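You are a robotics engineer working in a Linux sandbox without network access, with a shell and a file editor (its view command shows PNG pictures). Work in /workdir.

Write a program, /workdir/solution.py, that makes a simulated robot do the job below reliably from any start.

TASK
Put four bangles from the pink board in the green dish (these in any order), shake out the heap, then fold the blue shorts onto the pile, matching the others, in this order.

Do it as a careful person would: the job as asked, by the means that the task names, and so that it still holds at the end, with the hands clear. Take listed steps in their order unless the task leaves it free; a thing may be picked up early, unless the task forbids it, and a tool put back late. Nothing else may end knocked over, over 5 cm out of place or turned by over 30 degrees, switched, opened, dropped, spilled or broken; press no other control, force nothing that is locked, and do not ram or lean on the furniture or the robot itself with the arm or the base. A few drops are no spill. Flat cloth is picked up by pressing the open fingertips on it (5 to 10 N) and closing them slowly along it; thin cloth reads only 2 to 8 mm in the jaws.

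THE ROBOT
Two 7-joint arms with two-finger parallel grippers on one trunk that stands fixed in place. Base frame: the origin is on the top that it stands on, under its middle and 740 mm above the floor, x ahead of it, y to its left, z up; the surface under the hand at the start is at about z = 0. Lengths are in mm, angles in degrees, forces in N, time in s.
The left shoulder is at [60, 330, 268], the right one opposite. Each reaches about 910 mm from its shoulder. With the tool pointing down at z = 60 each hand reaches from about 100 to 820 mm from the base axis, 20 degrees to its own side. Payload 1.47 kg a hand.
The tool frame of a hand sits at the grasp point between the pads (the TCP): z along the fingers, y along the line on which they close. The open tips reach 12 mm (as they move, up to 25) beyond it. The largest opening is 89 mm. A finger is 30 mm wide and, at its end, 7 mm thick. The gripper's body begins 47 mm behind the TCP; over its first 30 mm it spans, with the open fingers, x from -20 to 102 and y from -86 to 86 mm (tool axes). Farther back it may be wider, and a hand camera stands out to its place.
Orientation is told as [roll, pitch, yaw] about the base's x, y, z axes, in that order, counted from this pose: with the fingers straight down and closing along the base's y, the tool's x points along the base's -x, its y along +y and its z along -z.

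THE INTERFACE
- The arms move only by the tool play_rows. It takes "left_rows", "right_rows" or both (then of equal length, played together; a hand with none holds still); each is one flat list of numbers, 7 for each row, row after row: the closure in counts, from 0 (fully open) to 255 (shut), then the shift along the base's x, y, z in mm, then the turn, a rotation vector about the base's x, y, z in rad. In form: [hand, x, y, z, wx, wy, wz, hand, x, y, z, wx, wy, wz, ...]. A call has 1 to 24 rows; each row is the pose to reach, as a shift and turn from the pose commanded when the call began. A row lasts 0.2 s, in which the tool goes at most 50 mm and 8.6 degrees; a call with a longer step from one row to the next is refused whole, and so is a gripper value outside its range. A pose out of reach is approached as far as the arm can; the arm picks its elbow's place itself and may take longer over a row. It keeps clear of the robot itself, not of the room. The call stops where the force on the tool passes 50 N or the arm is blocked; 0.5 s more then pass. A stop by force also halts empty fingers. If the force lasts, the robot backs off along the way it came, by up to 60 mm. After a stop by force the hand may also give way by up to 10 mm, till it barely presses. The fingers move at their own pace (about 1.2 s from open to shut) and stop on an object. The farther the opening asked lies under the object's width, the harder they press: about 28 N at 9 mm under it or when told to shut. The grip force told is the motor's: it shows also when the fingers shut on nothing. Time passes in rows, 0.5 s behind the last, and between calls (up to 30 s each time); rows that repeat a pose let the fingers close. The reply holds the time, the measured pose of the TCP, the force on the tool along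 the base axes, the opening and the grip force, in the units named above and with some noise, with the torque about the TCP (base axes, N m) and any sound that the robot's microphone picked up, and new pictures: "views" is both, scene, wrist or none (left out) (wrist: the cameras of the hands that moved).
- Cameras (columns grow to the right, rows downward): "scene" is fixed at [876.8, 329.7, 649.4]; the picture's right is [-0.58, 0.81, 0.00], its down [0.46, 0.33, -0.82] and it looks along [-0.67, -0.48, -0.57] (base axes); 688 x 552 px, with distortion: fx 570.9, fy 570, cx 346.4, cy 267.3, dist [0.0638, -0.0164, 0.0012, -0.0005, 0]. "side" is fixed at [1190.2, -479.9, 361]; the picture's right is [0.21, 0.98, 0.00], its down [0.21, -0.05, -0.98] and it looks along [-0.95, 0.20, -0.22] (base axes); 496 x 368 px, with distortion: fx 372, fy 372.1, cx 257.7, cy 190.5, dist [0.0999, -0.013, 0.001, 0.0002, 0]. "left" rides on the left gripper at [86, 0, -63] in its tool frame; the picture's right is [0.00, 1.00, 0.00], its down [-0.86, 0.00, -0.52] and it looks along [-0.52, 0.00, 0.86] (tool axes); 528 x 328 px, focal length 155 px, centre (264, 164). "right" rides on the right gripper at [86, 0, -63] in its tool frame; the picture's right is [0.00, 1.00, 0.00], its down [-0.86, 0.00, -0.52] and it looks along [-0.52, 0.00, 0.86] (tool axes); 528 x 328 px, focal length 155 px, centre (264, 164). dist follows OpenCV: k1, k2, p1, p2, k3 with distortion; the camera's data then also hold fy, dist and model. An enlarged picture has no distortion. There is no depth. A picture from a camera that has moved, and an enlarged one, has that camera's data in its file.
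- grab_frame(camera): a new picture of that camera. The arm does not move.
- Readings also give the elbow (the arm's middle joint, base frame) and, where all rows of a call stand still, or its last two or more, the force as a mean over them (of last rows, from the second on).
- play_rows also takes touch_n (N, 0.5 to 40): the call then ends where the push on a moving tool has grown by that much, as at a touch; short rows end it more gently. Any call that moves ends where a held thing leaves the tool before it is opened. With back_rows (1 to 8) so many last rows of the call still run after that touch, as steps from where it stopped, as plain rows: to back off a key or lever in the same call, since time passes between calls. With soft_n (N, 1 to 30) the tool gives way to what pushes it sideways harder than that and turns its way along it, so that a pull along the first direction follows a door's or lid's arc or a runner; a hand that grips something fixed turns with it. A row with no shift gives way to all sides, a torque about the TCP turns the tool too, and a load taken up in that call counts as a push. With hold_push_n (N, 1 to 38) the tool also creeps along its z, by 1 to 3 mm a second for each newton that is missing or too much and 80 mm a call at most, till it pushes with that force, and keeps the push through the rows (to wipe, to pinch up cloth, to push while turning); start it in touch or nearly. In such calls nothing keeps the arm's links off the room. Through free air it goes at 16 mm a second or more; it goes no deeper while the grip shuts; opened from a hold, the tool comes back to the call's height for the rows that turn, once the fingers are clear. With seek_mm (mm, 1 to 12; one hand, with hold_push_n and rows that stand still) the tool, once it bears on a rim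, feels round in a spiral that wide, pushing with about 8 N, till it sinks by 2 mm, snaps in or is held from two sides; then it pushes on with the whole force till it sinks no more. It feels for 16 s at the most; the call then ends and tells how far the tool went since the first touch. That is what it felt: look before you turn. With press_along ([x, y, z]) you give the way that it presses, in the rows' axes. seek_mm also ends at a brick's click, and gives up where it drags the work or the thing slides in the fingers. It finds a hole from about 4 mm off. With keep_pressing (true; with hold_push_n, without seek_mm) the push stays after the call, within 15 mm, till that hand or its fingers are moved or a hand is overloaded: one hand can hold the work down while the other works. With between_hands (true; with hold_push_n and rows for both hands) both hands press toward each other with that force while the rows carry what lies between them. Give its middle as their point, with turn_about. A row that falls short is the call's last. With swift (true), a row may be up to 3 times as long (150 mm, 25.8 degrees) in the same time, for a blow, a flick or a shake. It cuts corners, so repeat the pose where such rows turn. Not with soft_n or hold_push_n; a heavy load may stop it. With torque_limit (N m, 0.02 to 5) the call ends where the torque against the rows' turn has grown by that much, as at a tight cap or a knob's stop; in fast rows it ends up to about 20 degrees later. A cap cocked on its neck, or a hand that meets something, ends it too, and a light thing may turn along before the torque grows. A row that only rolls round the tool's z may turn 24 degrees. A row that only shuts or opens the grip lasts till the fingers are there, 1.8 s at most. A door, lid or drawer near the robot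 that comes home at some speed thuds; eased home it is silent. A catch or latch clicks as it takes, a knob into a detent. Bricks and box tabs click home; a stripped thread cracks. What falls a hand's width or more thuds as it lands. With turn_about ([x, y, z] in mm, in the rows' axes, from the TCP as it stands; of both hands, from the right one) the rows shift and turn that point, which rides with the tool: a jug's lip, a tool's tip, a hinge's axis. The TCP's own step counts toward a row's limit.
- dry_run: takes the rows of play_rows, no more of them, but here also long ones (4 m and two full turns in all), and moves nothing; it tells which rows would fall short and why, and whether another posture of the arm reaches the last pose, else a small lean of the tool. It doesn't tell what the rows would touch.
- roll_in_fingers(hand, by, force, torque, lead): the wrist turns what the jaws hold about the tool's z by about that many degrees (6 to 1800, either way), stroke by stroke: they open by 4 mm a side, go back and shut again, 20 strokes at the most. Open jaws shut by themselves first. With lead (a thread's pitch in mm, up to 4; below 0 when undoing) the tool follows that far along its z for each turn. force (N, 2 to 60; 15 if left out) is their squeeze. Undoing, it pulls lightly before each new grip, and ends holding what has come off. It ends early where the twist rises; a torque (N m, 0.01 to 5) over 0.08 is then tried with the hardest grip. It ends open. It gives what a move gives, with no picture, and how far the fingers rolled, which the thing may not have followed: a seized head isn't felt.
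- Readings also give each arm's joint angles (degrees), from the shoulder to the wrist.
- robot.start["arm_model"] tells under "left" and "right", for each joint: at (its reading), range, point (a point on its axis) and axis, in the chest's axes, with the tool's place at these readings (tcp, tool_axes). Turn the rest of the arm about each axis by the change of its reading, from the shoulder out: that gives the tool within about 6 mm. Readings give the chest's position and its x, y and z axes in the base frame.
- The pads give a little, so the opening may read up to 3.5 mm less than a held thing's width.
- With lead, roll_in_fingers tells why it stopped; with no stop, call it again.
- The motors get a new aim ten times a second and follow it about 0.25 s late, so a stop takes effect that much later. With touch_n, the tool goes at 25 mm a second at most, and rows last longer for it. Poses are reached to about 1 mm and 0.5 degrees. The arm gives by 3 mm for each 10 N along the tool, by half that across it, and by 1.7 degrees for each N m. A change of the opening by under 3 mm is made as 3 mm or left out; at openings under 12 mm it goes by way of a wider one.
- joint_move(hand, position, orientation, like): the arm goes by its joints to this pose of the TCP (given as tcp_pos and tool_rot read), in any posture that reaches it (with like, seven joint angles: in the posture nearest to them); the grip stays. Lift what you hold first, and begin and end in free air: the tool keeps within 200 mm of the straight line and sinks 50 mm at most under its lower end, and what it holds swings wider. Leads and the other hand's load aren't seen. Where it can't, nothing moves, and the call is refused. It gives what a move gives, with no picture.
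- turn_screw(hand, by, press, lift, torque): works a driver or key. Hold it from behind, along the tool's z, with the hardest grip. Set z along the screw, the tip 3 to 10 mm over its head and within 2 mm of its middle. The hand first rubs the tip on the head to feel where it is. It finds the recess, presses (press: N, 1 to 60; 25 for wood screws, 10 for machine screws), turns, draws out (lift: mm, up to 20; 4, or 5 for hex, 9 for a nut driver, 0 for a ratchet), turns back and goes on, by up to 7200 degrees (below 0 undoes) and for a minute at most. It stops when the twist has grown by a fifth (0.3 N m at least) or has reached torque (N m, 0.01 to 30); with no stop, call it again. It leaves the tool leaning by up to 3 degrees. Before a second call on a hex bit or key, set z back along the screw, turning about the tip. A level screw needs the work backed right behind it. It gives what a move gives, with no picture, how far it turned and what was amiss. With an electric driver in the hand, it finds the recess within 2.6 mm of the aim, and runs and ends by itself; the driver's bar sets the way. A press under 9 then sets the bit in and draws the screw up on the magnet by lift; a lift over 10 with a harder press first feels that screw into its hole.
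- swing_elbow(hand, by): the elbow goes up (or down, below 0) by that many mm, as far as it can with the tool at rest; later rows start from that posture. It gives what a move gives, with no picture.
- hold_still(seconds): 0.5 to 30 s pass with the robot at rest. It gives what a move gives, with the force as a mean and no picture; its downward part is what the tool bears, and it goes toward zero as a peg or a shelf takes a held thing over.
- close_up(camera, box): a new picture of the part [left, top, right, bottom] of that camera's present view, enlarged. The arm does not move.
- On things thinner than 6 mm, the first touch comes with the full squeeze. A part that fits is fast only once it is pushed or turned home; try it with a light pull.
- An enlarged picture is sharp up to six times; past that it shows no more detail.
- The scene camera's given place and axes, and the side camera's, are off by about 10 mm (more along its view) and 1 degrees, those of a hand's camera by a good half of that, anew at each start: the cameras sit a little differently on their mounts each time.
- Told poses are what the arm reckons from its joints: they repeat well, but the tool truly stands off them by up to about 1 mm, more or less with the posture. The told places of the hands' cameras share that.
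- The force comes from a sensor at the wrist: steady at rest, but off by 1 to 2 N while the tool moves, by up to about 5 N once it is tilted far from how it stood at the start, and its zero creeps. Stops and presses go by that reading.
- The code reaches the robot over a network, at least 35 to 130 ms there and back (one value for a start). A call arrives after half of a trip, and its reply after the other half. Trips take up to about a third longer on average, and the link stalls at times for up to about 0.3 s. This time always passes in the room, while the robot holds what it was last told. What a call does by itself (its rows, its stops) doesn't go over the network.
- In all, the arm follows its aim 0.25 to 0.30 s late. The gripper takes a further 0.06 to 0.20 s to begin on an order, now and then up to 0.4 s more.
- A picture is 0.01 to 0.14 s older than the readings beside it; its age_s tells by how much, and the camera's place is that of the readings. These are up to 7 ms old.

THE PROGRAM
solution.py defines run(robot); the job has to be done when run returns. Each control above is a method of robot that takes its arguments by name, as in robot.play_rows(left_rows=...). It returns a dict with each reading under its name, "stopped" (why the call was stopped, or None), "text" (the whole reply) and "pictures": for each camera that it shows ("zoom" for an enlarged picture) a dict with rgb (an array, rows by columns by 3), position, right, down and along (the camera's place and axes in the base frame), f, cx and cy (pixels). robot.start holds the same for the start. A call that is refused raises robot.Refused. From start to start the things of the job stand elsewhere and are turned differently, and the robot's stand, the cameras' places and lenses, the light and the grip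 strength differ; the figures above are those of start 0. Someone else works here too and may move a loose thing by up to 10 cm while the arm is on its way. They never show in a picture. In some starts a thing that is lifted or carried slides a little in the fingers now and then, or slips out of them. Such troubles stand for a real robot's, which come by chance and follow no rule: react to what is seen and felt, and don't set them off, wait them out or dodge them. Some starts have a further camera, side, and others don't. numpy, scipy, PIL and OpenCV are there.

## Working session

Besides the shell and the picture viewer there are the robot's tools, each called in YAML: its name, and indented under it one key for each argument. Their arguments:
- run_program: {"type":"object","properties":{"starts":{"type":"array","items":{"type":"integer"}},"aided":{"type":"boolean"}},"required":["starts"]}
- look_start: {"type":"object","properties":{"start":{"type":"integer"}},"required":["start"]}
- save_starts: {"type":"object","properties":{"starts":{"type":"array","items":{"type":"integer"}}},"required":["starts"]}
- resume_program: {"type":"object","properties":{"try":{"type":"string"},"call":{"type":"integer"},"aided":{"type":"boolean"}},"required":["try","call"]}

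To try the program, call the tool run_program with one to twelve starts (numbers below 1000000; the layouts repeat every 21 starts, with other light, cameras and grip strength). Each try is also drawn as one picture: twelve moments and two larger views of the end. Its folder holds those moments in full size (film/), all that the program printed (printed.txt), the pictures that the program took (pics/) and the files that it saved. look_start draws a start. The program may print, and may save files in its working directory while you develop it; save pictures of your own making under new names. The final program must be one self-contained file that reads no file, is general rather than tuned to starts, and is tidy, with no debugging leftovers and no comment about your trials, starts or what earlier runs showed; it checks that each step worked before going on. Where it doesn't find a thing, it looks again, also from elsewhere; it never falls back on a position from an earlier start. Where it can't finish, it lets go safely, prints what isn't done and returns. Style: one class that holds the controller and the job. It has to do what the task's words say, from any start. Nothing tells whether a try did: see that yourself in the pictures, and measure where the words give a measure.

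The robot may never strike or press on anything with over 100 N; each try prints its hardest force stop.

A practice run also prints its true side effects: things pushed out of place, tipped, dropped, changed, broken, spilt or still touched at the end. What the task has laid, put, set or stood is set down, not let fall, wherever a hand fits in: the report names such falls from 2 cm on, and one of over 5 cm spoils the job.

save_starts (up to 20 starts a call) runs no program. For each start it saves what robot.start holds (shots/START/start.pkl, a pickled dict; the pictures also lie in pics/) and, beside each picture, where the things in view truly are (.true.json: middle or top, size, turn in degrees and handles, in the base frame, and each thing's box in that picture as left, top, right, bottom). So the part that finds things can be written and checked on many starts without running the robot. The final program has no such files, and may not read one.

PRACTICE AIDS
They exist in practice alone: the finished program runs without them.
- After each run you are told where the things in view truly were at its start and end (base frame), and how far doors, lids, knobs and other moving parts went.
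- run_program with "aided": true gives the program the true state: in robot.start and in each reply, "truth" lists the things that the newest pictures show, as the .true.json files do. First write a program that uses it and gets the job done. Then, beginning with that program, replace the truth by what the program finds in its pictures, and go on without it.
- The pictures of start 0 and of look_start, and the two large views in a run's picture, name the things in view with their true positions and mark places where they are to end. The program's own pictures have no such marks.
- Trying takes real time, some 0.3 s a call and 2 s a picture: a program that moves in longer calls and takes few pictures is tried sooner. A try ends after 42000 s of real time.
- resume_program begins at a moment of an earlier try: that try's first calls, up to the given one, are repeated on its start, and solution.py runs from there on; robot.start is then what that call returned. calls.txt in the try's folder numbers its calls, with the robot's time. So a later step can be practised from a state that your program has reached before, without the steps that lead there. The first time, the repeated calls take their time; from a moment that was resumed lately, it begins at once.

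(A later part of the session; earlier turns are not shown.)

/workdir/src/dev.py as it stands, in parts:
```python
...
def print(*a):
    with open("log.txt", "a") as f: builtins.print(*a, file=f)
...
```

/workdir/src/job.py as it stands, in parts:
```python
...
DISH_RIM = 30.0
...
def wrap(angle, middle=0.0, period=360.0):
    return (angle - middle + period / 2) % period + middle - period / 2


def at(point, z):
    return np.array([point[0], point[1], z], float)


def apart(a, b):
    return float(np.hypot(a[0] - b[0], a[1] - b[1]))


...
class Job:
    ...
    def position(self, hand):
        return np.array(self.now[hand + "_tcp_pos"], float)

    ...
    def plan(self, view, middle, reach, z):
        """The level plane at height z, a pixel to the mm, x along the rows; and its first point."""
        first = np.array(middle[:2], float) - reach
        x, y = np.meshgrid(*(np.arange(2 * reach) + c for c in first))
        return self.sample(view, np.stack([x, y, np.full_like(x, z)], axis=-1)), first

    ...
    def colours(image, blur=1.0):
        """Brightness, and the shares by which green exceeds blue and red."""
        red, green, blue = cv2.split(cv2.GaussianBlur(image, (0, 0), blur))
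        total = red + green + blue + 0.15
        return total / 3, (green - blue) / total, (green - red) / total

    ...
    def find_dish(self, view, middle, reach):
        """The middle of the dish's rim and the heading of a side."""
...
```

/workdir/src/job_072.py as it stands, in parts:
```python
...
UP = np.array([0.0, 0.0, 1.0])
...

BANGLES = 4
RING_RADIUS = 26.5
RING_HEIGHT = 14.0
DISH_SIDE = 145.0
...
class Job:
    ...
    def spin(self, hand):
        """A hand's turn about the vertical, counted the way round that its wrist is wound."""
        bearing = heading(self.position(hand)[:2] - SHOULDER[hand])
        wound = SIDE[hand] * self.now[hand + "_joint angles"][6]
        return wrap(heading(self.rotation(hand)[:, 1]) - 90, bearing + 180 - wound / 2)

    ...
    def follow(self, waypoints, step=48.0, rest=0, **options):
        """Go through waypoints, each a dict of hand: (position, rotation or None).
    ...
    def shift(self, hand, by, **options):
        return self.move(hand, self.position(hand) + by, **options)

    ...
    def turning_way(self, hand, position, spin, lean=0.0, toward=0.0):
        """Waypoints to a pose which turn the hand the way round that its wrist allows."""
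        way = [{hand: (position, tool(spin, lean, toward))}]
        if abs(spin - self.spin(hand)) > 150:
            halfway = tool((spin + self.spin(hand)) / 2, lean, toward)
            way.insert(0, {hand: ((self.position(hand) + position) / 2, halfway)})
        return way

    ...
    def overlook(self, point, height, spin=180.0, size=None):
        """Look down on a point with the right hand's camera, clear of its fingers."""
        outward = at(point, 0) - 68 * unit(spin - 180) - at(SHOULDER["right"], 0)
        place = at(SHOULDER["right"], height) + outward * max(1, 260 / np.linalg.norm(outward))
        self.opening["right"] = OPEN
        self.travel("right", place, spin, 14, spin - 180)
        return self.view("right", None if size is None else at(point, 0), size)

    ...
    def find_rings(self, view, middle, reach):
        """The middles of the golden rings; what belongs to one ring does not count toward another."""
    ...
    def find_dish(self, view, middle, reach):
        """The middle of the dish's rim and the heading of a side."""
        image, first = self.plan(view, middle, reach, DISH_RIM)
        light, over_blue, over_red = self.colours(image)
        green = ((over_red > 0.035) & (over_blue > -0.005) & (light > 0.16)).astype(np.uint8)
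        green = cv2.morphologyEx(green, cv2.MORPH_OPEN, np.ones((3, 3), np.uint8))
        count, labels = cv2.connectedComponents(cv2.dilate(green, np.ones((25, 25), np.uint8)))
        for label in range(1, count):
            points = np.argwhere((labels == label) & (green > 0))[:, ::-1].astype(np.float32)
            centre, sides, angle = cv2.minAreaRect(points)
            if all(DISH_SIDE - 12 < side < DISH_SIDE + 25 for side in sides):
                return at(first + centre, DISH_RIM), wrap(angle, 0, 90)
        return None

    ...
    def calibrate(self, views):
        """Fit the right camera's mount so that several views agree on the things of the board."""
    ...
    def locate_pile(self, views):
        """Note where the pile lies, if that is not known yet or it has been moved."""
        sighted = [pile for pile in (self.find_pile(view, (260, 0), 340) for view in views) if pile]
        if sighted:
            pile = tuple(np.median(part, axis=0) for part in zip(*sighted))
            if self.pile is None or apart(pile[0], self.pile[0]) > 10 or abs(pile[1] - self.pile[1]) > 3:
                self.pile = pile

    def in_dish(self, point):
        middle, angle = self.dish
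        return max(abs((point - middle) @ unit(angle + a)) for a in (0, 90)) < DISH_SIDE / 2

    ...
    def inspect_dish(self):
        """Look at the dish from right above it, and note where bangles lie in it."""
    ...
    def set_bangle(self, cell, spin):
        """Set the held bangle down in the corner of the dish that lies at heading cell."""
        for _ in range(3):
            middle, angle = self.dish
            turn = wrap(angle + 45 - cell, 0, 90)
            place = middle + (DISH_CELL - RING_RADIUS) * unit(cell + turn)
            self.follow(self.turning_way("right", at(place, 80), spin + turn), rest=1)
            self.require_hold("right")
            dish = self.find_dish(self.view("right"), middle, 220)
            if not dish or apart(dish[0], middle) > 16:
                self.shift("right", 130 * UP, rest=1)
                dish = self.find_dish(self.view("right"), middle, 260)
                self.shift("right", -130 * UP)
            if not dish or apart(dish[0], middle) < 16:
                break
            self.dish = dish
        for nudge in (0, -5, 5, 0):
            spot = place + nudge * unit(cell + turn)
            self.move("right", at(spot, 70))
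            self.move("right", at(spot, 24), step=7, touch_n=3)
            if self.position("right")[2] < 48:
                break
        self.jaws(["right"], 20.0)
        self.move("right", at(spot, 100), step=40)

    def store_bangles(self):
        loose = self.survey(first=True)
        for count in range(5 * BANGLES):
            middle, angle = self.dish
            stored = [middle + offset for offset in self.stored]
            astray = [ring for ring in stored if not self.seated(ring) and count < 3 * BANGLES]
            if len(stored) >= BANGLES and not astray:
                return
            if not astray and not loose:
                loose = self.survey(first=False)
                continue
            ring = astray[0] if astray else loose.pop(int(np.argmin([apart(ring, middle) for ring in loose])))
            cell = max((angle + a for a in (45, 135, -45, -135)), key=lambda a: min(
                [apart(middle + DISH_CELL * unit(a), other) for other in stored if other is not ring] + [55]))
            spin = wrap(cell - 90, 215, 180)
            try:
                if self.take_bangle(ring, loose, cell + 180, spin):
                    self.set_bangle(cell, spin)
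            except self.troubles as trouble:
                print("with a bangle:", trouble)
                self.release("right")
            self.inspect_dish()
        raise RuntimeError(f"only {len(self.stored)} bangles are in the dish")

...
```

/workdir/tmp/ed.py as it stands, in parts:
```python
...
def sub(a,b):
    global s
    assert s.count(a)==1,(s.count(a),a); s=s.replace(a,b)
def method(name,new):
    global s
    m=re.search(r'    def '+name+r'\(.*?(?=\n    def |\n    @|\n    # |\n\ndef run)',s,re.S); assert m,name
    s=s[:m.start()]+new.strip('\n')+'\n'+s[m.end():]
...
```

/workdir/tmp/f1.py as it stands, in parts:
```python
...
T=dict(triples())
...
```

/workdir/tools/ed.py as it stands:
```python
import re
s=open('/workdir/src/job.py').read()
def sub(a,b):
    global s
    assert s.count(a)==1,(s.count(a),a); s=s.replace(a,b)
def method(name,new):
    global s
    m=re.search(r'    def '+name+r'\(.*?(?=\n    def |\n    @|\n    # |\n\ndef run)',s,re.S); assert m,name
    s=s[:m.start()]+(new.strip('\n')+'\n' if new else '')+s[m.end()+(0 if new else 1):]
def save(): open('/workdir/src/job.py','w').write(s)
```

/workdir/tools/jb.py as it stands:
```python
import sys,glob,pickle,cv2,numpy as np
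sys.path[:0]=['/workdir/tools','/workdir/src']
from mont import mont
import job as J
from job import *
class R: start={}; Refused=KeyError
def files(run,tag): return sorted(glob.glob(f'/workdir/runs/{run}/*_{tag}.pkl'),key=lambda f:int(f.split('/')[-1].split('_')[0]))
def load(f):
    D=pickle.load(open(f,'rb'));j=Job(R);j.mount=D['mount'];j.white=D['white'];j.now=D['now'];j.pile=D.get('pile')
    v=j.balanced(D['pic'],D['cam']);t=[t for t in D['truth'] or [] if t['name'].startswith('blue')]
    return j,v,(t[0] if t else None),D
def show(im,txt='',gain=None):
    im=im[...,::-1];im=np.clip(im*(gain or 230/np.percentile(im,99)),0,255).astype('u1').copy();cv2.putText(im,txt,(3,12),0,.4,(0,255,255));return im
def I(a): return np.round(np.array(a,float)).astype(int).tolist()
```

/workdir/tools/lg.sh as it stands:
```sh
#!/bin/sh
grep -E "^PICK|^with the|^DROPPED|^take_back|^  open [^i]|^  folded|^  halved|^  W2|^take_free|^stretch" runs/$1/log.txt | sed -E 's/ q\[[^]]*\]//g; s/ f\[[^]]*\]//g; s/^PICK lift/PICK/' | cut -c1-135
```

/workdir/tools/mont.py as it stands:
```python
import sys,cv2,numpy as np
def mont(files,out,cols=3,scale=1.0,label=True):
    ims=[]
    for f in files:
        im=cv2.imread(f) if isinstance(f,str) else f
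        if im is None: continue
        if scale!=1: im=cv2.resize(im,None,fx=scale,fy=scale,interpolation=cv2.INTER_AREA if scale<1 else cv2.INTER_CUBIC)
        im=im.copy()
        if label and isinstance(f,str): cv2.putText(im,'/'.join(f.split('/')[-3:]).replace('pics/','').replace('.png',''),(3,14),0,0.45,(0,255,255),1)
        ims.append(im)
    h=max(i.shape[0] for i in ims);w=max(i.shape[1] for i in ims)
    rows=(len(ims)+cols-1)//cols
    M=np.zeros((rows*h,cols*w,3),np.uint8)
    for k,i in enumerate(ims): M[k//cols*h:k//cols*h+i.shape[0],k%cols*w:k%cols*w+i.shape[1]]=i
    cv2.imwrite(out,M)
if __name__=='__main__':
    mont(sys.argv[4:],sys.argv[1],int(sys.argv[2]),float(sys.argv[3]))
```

View /workdir/tmp/a.png

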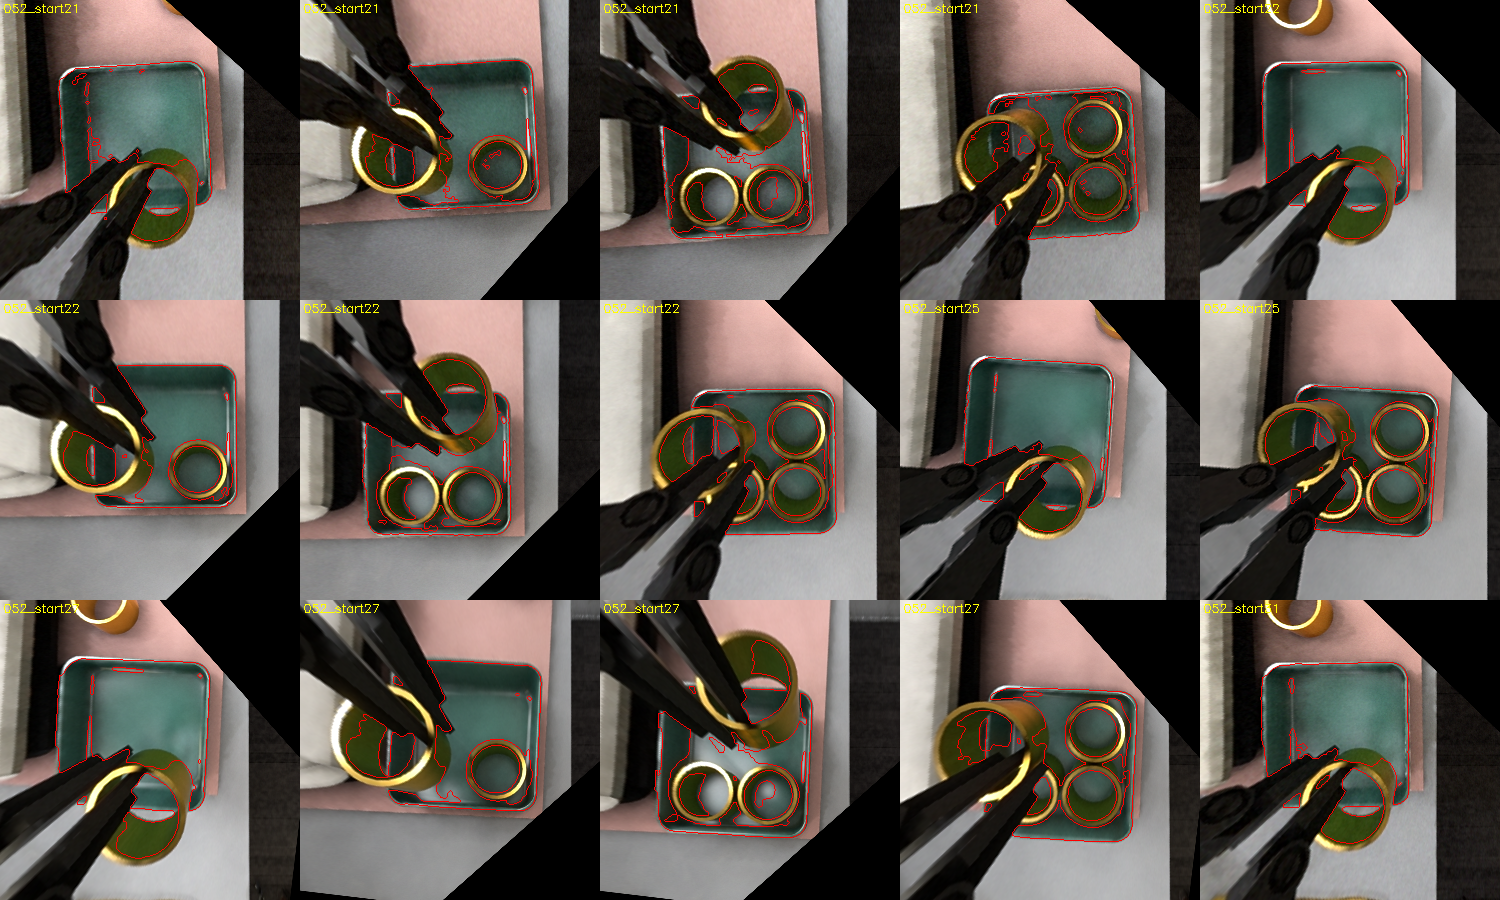

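```bash
cd /workdir; cat > tmp/e4.py <<'E'
import sys;sys.path[:0]=['/workdir/tools']
from jb import *
import collections
def fd(self, view, middle, reach, top):
    image, first = self.plan(view, middle, reach, DISH_RIM)
    light, over_blue, over_red = self.colours(image)
    green = ((over_red > 0.035) & (over_blue > -0.005) & (over_blue<top) & (light > 0.16)).astype(np.uint8)
    green = cv2.morphologyEx(green, cv2.MORPH_OPEN, np.ones((3, 3), np.uint8))
    count, labels = cv2.connectedComponents(cv2.dilate(green, np.ones((25, 25), np.uint8)))
    best=None
    for label in range(1, count):
        points = np.argwhere((labels == label) & (green > 0))[:, ::-1].astype(np.float32)
        centre, sides, angle = cv2.minAreaRect(points)
        if best is None or len(points)>best[0]: best=(len(points),first+centre,sides,wrap(angle,0,90))
    return best
R=collections.defaultdict(list);ob=[]
for d in sorted(glob.glob('runs/05[2]_*')+glob.glob('runs/06[2348]_*')+glob.glob('runs/07[12]_*')):
    F=files(d[5:],'set_bangle')
    if not F: continue
    ref=None
    for f in files(d[5:],'store_bangles'):
        j,v,t,D=load(f)
        if D['pic']['f']>170:
            ref=j.find_dish(v,at(j.position('right'),0),260)
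            if ref: break
    if not ref: print('noref',d);continue
    for f in F:
        j,v,t,D=load(f)
        if j.position('right')[2]>120: continue
        for top in (.06,.08,.1,.13):
            b=fd(j,v,ref[0],220,top);R[top].append((*sorted(b[2]),apart(b[1],ref[0]),abs(wrap(b[3]-ref[1],0,90)),b[0]) if b else (0,0,99,99,0))
for top,r in R.items():
    r=np.array(r);ok=(r[:,0]>133)&(r[:,1]<170)
    print(top,len(r),'ok',ok.sum(),'near',(ok&(r[:,2]<16)).sum(),'pct',np.percentile(r,[0,2,50,98,100],axis=0).round(0).T.tolist())
E
python3 tmp/e4.py
```

```text
0.06 248 ok 246 near 246 pct [[133.0, 136.0, 144.0, 148.0, 151.0], [140.0, 142.0, 146.0, 151.0, 154.0], [0.0, 0.0, 2.0, 6.0, 7.0], [0.0, 0.0, 0.0, 1.0, 2.0], [3907.0, 4843.0, 9776.0, 16033.0, 16265.0]]
0.08 248 ok 248 near 248 pct [[140.0, 141.0, 145.0, 148.0, 151.0], [141.0, 143.0, 146.0, 151.0, 154.0], [0.0, 0.0, 2.0, 5.0, 6.0], [0.0, 0.0, 0.0, 1.0, 2.0], [5280.0, 6497.0, 11178.0, 16206.0, 16729.0]]
0.1 248 ok 248 near 248 pct [[140.0, 141.0, 145.0, 148.0, 151.0], [141.0, 143.0, 146.0, 151.0, 154.0], [0.0, 0.0, 2.0, 5.0, 6.0], [0.0, 0.0, 0.0, 1.0, 2.0], [5920.0, 7005.0, 11872.0, 16249.0, 16787.0]]
0.13 248 ok 248 near 248 pct [[140.0, 142.0, 145.0, 149.0, 152.0], [141.0, 143.0, 147.0, 151.0, 154.0], [0.0, 0.0, 2.0, 5.0, 6.0], [0.0, 0.0, 0.0, 1.0, 2.0], [6389.0, 7363.0, 12130.0, 16302.0, 16825.0]]
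```

```bash
cd /workdir; cat > tmp/ed73.py <<'E'
import sys;sys.path[:0]=['/workdir/tools']
import ed
from ed import sub,method,save
sub('''        """The middle of the dish's rim and the heading of a side."""''','''        """The middle of the dish's rim and the heading of a side; its olive image in a bangle is left out."""''')
sub('''        green = ((over_red > 0.035) & (over_blue > -0.005) & (light > 0.16)).astype(np.uint8)
        green = cv2.morphologyEx(green, cv2.MORPH_OPEN, np.ones((3, 3), np.uint8))
''','''        green = (over_red > 0.035) & (over_blue > -0.005) & (over_blue < 0.11) & (light > 0.16)
        green = cv2.morphologyEx(green.astype(np.uint8), cv2.MORPH_OPEN, np.ones((3, 3), np.uint8))
''')
method('survey','''
    def survey(self, aside=0.0):
        """Look over the board, or aside of it, from several places; give the bangles outside the dish."""
        places = [((420, aside - 270), 300, 150), ((370, aside + 30), 380, 190), ((480, aside - 50), 220, 260)]
        views = [self.overlook(*place) for place in places]
        if self.dish is None:
            self.calibrate(views)
        self.locate_pile(views)
        self.dish = next(filter(None, (self.find_dish(view, (450, -80), 400) for view in views)), self.dish)
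        if self.dish is None:
            raise RuntimeError("the dish is not in sight")
        self.inspect_dish()
        loose = []
        for view in views:
            for ring in self.find_rings(view, (380, 2 * aside - 200), 450):
                if not self.in_dish(ring) and all(apart(ring, other) > 35 for other in loose):
                    loose.append(ring)
        return loose
''')
sub('''        """Set the held bangle down in the corner of the dish that lies at heading cell."""
''','''        """Carry the held bangle low to the dish, and set it down in the corner that lies at heading cell."""
        taken = self.position("right"), self.spin("right")
''')
sub('''            if not dish or apart(dish[0], middle) > 16:
                self.shift("right", 130 * UP, rest=1)
                dish = self.find_dish(self.view("right"), middle, 260)
                self.shift("right", -130 * UP)
            if not dish or apart(dish[0], middle) < 16:
                break
''','''            if dish is None:
                self.follow(self.turning_way("right", *taken))
                raise RuntimeError("the dish is not where it was")
            if apart(dish[0], middle) < 16:
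                break
''')
sub('''        loose = self.survey(first=True)
''','''        loose, fruitless = self.survey(), 0
''')
sub('''                loose = self.survey(first=False)
                continue
''','''                if fruitless == len(ASIDES):
                    break
                loose = self.survey(ASIDES[fruitless])
                fruitless = 0 if loose else fruitless + 1
                continue
''')
sub("BANGLES = 4\n","BANGLES = 4\nASIDES = (0.0, 100.0, -200.0)\n")
save()
E
python3 tmp/ed73.py; cat > tmp/e5.py <<'E'
import sys;sys.path[:0]=['/workdir/tools']
from jb import *
import importlib.util
sp=importlib.util.spec_from_file_location('old','/workdir/src/job_072.py');O=importlib.util.module_from_spec(sp);sp.loader.exec_module(O)
n=bad=0;far=[]
for d in sorted(glob.glob('runs/05[2]_*')+glob.glob('runs/062_*')+glob.glob('runs/07[12]_*')):
    for f in files(d[5:],'survey')[:5]+files(d[5:],'store_bangles')[:8]:
        j,v,t,D=load(f);m=(450,-80)
        a,b=j.find_dish(v,m,400),O.Job.find_dish(j,v,m,400);n+=1
        if (a is None)!=(b is None) or a and apart(a[0],b[0])>3: bad+=1;print(f,a,b)
    for f in files(d[5:],'survey')[:4]:
        j,v,t,D=load(f)
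        if D['pic']['f']<170:
            far+=[(d[5:],I(r[:2])) for r in j.find_rings(v,(380,0),450) if r[1]>230]
print(n,bad,far)
for f in files('072_start17','survey')[5:11]:
    j,v,t,D=load(f);print(I(j.position('right')),D['pic']['f'],[I(r[:2]) for r in j.find_rings(v,(380,0),450)])
E
python3 tmp/e5.py
```

```text
624 0 [('062_start44', [521, 292]), ('062_start48', [145, 408])]
[360, -236, 300] 154.8 [[456, 270], [514, 145], [450, 145], [518, 81], [469, 309]]
[302, 20, 380] 154.8 [[514, 131], [450, 130], [517, 68], [455, 270]]
[469, -118, 220] 154.8 [[516, 73]]
[431, 42, 170] 154.8 [[518, 67], [458, 267], [515, 132], [448, 130]]
[431, 42, 170] 270.1 [[518, 67], [515, 132], [448, 130]]
[361, -236, 300] 154.8 [[456, 268], [451, 143], [515, 143], [518, 80], [467, 308]]
```

```bash
cd /workdir; for s in 12 13 14 15 16 18 19 20 1 2 3; do echo "== $s"; sh tools/lg.sh 072_start$s | grep -vE "^  W2|^stretch|^take_free" | awk '/^DROPPED/{f=1} f' | sed -E 's/\| l p.*//; s/; the commanded.*//' | cut -c1-90 | tr '\n' ';' | sed 's/with the //g' | cut -c1-1300; echo; done
```

```text
== 12
DROPPED #134 t=158 ;waistband: test drop;  open ([189, -332, 0], -7, [[178, 192], [214, 294]]);  halved ([475, -425, 0], [-4, 271, 291]);  halved ([442, -527, 0], [-10, 274, 291]);  folded [4, 4, -9, 4] pile [390, -220, 38] -0.8;

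== 13
DROPPED #142 t=170 ;waistband: test drop;  open ([161, -331, 0], 7, [[190, 203], [289, 249]]);  halved ([435, -423, 0], [-5, 260, 281]);  halved ([446, -523, 0], [-4, 262, 273]);  folded [4, 7, -1, -5] pile [391, -101, 38] 7.9;

== 14
DROPPED #134 t=166 ;waistband: test drop;  open ([180, -333, 0], -4, [[180, 189], [267, 293]]);  halved ([463, -426, 0], [-4, 269, 283]);  halved ([445, -526, 0], [-7, 276, 289]);  folded [5, -6, -3, -2] pile [360, -202, 38] -2.1;

== 15
DROPPED #143 t=178 ;waistband: test drop;  open None;shorts: the shorts do not lie open;take_back #215 t=323 ;PICK W24 [174, -476, 31] 3.5;  open ([180, -337, 0], 0, [[175, 192], [207, 284]]);  halved ([461, -420, 0], [-2, 262, 279]);  halved ([441, -527, 0], [-9, 266, 279]);  folded [2, -6, -13, -3] pile [380, -200, 38] 1.4;

== 16
DROPPED #138 t=165 ;shorts: test drop;PICK H164 [537, -450, 32] 9.6;PICK H92 [389, -467, 31] 6.4;PICK W18 [424, -494, 29] 8.8;  open ([163, -352, 0], 8, [[178, 196], [293, 277]]);  halved ([440, -430, 0], [-6, 282, 292]);  halved ([441, -527, 0], [-5, 290, 295]);  folded [5, -5, -14, 3] pile [386, -64, 38] 5.5;

== 18
DROPPED #171 t=236 ;shorts: test drop;PICK W26 [330, -316, 30] 8.8;  open ([172, -339, 0], 5, [[181, 190], [288, 306]]);  halved ([450, -426, 0], [-4, 283, 301]);  halved ([440, -526, 0], [-5, 280, 296]);  folded [4, -4, -5, -7] pile [399, -216, 38] 0.2;

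== 19
DROPPED #137 t=170 ;shorts: test drop;PICK W16 [186, -574, 30] 7.2;  open ([155, -337, 0], 7, [[193, 190], [284, 210]]);  halved ([431, -415, 0], [-5, 251, 274]);  halved ([437, -527, 0], [-4, 264, 279]);  folded [3, 4, -6, -12] pile [388, -130, 38] 0.5;

== 20
DROPPED #190 t=306 ;shorts: test drop;PICK H120 [497, -171, 31] 7.6;PICK W5 [256, -696, 34] 8.7;  open ([167, -332, 0], 2, [[178, 189], [224, 275]]);  halved ([446, -425, 0], [-5, 255, 276]);  halved ([446, -432, 0], [-5, 264, 283]);  halved ([441, -522, 0], [-5, 265, 282]);  folded [-10, -11, -9, 1] pile [393, -112, 38] 2.4;

== 1
DROPPED #173 t=255 ;shorts: test drop;PICK H106 [510, -169, 28] 2.2;PICK W19 [307, -349, 29] 5.9;PICK W27 [159, -528, 29] 7.0;shorts: the waistband's other end was not caught;PICK H25 [443, -444, 28] 4.4;PICK H17 [471, -347, 28] 3.3;PICK W66 [471, -407, 28] 2.2;PICK H21 [389, -358, 28] 3.7;PICK W21 [411, -322, 30] 8.1;PICK H85 [322, -332, 29] 8.5;shorts: no end of the waistband shows;

== 2
DROPPED #227 t=375 ;shorts: test drop;PICK H104 [493, -379, 34] 4.0;PICK W80 [256, -721, 28] 10.1;shorts: the waistband's other end was not caught;PICK W20 [347, -428, 30] 4.3;PICK W12 [305, -738, 29] 7.2;  open ([191, -325, 0], -4, [[187, 183], [265, 222]]);  halved ([473, -426, 0], [-4, 261, 276]);  halved ([443, -523, 0], [-9, 265, 277]);  folded [3, -4, -3, 4] pile [391, -234, 38] 1.1;

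== 3
DROPPED #174 t=251 ;shorts: test drop;PICK H68 [501, -417, 36] 3.3;PICK H213 [45, -773, 32] 7.3;shorts: the waistband's other end was not caught;PICK H22 [373, -537, 32] 2.9;PICK W20 [394, -660, 30] 8.8;waistband: the hands do not hold the waistband's ends;shorts: the right hand holds nothing;PICK H9 [385, -310, 31] 6.4;PICK W28 [239, -442, 29] 6.4;waistband: the hands do not hold the waistband's ends;waistband: the hands do not hold the waistband's ends;shorts: the waistband's other end was not caught;
```

```bash
cd /workdir; python3 - <<'E'
import sys;sys.path[:0]=['/workdir/tools']
from ed import sub,save
sub("if apart(dish[0], middle) < 16:","if apart(dish[0], middle) < 10:")
save()
E
cp src/job.py src/job_073.py; cp src/job.py solution.py; python3 -c "import solution"; awk 'length>114{print FILENAME": "FNR": "length}' solution.py; sed -n '/def survey/,/def locate_pile/p;/def set_bangle/,/# The shorts/p' solution.py
python3 - <<'E'
import ast,builtins
src=open('/workdir/solution.py').read();t=ast.parse(src)
cls=[n for n in t.body if isinstance(n,ast.ClassDef)][0];M={n.name for n in cls.body if isinstance(n,ast.FunctionDef)}
used={n.attr for n in ast.walk(t) if isinstance(n,ast.Attribute) and isinstance(n.value,ast.Name) and n.value.id in('self','cls')}
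stored={n.attr for n in ast.walk(t) if isinstance(n,ast.Attribute) and isinstance(n.ctx,ast.Store)}
print('unused',M-used,'undefined',used-M-stored)
C={n.targets[0].id for n in t.body if isinstance(n,ast.Assign)};L={n.id for n in ast.walk(t) if isinstance(n,ast.Name) and isinstance(n.ctx,ast.Load)}
S={n.id for n in ast.walk(t) if isinstance(n,ast.Name) and isinstance(n.ctx,ast.Store)}|{a.arg for n in ast.walk(t) if isinstance(n,ast.arguments) for a in n.args+n.kwonlyargs+[x for x in (n.vararg,n.kwarg) if x]}|{n.name for n in ast.walk(t) if isinstance(n,(ast.FunctionDef,ast.ClassDef,ast.ExceptHandler))}|{(a.asname or a.name) for n in ast.walk(t) if isinstance(n,(ast.Import,ast.ImportFrom)) for a in n.names}
print('unused consts',C-L,'unknown names',L-S-set(dir(builtins)))
E
```

```text
    def survey(self, aside=0.0):
        """Look over the board, or aside of it, from several places; give the bangles outside the dish."""
        places = [((420, aside - 270), 300, 150), ((370, aside + 30), 380, 190), ((480, aside - 50), 220, 260)]
        views = [self.overlook(*place) for place in places]
        if self.dish is None:
            self.calibrate(views)
        self.locate_pile(views)
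        self.dish = next(filter(None, (self.find_dish(view, (450, -80), 400) for view in views)), self.dish)
        if self.dish is None:
            raise RuntimeError("the dish is not in sight")
        self.inspect_dish()
        loose = []
        for view in views:
            for ring in self.find_rings(view, (380, 2 * aside - 200), 450):
                if not self.in_dish(ring) and all(apart(ring, other) > 35 for other in loose):
                    loose.append(ring)
        return loose

    def locate_pile(self, views):
    def set_bangle(self, cell, spin):
        """Carry the held bangle low to the dish, and set it down in the corner that lies at heading cell."""
        taken = self.position("right"), self.spin("right")
        for _ in range(3):
            middle, angle = self.dish
            turn = wrap(angle + 45 - cell, 0, 90)
            place = middle + (DISH_CELL - RING_RADIUS) * unit(cell + turn)
            self.follow(self.turning_way("right", at(place, 80), spin + turn), rest=1)
            self.require_hold("right")
            dish = self.find_dish(self.view("right"), middle, 220)
            if dish is None:
                self.follow(self.turning_way("right", *taken))
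                raise RuntimeError("the dish is not where it was")
            if apart(dish[0], middle) < 10:
                break
            self.dish = dish
        for nudge in (0, -5, 5, 0):
            spot = place + nudge * unit(cell + turn)
            self.move("right", at(spot, 70))
            self.move("right", at(spot, 24), step=7, touch_n=3)
            if self.position("right")[2] < 48:
                break
        self.jaws(["right"], 20.0)
        self.move("right", at(spot, 100), step=40)

    def store_bangles(self):
        loose, fruitless = self.survey(), 0
        for count in range(5 * BANGLES):
            middle, angle = self.dish
            stored = [middle + offset for offset in self.stored]
            astray = [ring for ring in stored if not self.seated(ring) and count < 3 * BANGLES]
            if len(stored) >= BANGLES and not astray:
                return
            if not astray and not loose:
                if fruitless == len(ASIDES):
                    break
                loose = self.survey(ASIDES[fruitless])
                fruitless = 0 if loose else fruitless + 1
                continue
            ring = astray[0] if astray else loose.pop(int(np.argmin([apart(ring, middle) for ring in loose])))
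            cell = max((angle + a for a in (45, 135, -45, -135)), key=lambda a: min(
                [apart(middle + DISH_CELL * unit(a), other) for other in stored if other is not ring] + [55]))
            spin = wrap(cell - 90, 215, 180)
            try:
                if self.take_bangle(ring, loose, cell + 180, spin):
                    self.set_bangle(cell, spin)
            except self.troubles as trouble:
                print("with a bangle:", trouble)
                self.release("right")
            self.inspect_dish()
        raise RuntimeError(f"only {len(self.stored)} bangles are in the dish")

    # The shorts
unused {'run', '__init__'} undefined set()
unused consts {'WAISTBAND'} unknown names set()
```

```bash
cd /workdir; sed -i '/^WAISTBAND = 37.0$/d' src/job.py; grep -c WAISTBAND src/job.py; cp src/job.py src/job_073.py; cp src/job.py solution.py; python3 -c "import solution; print('ok')"
```

```text
0
ok
```

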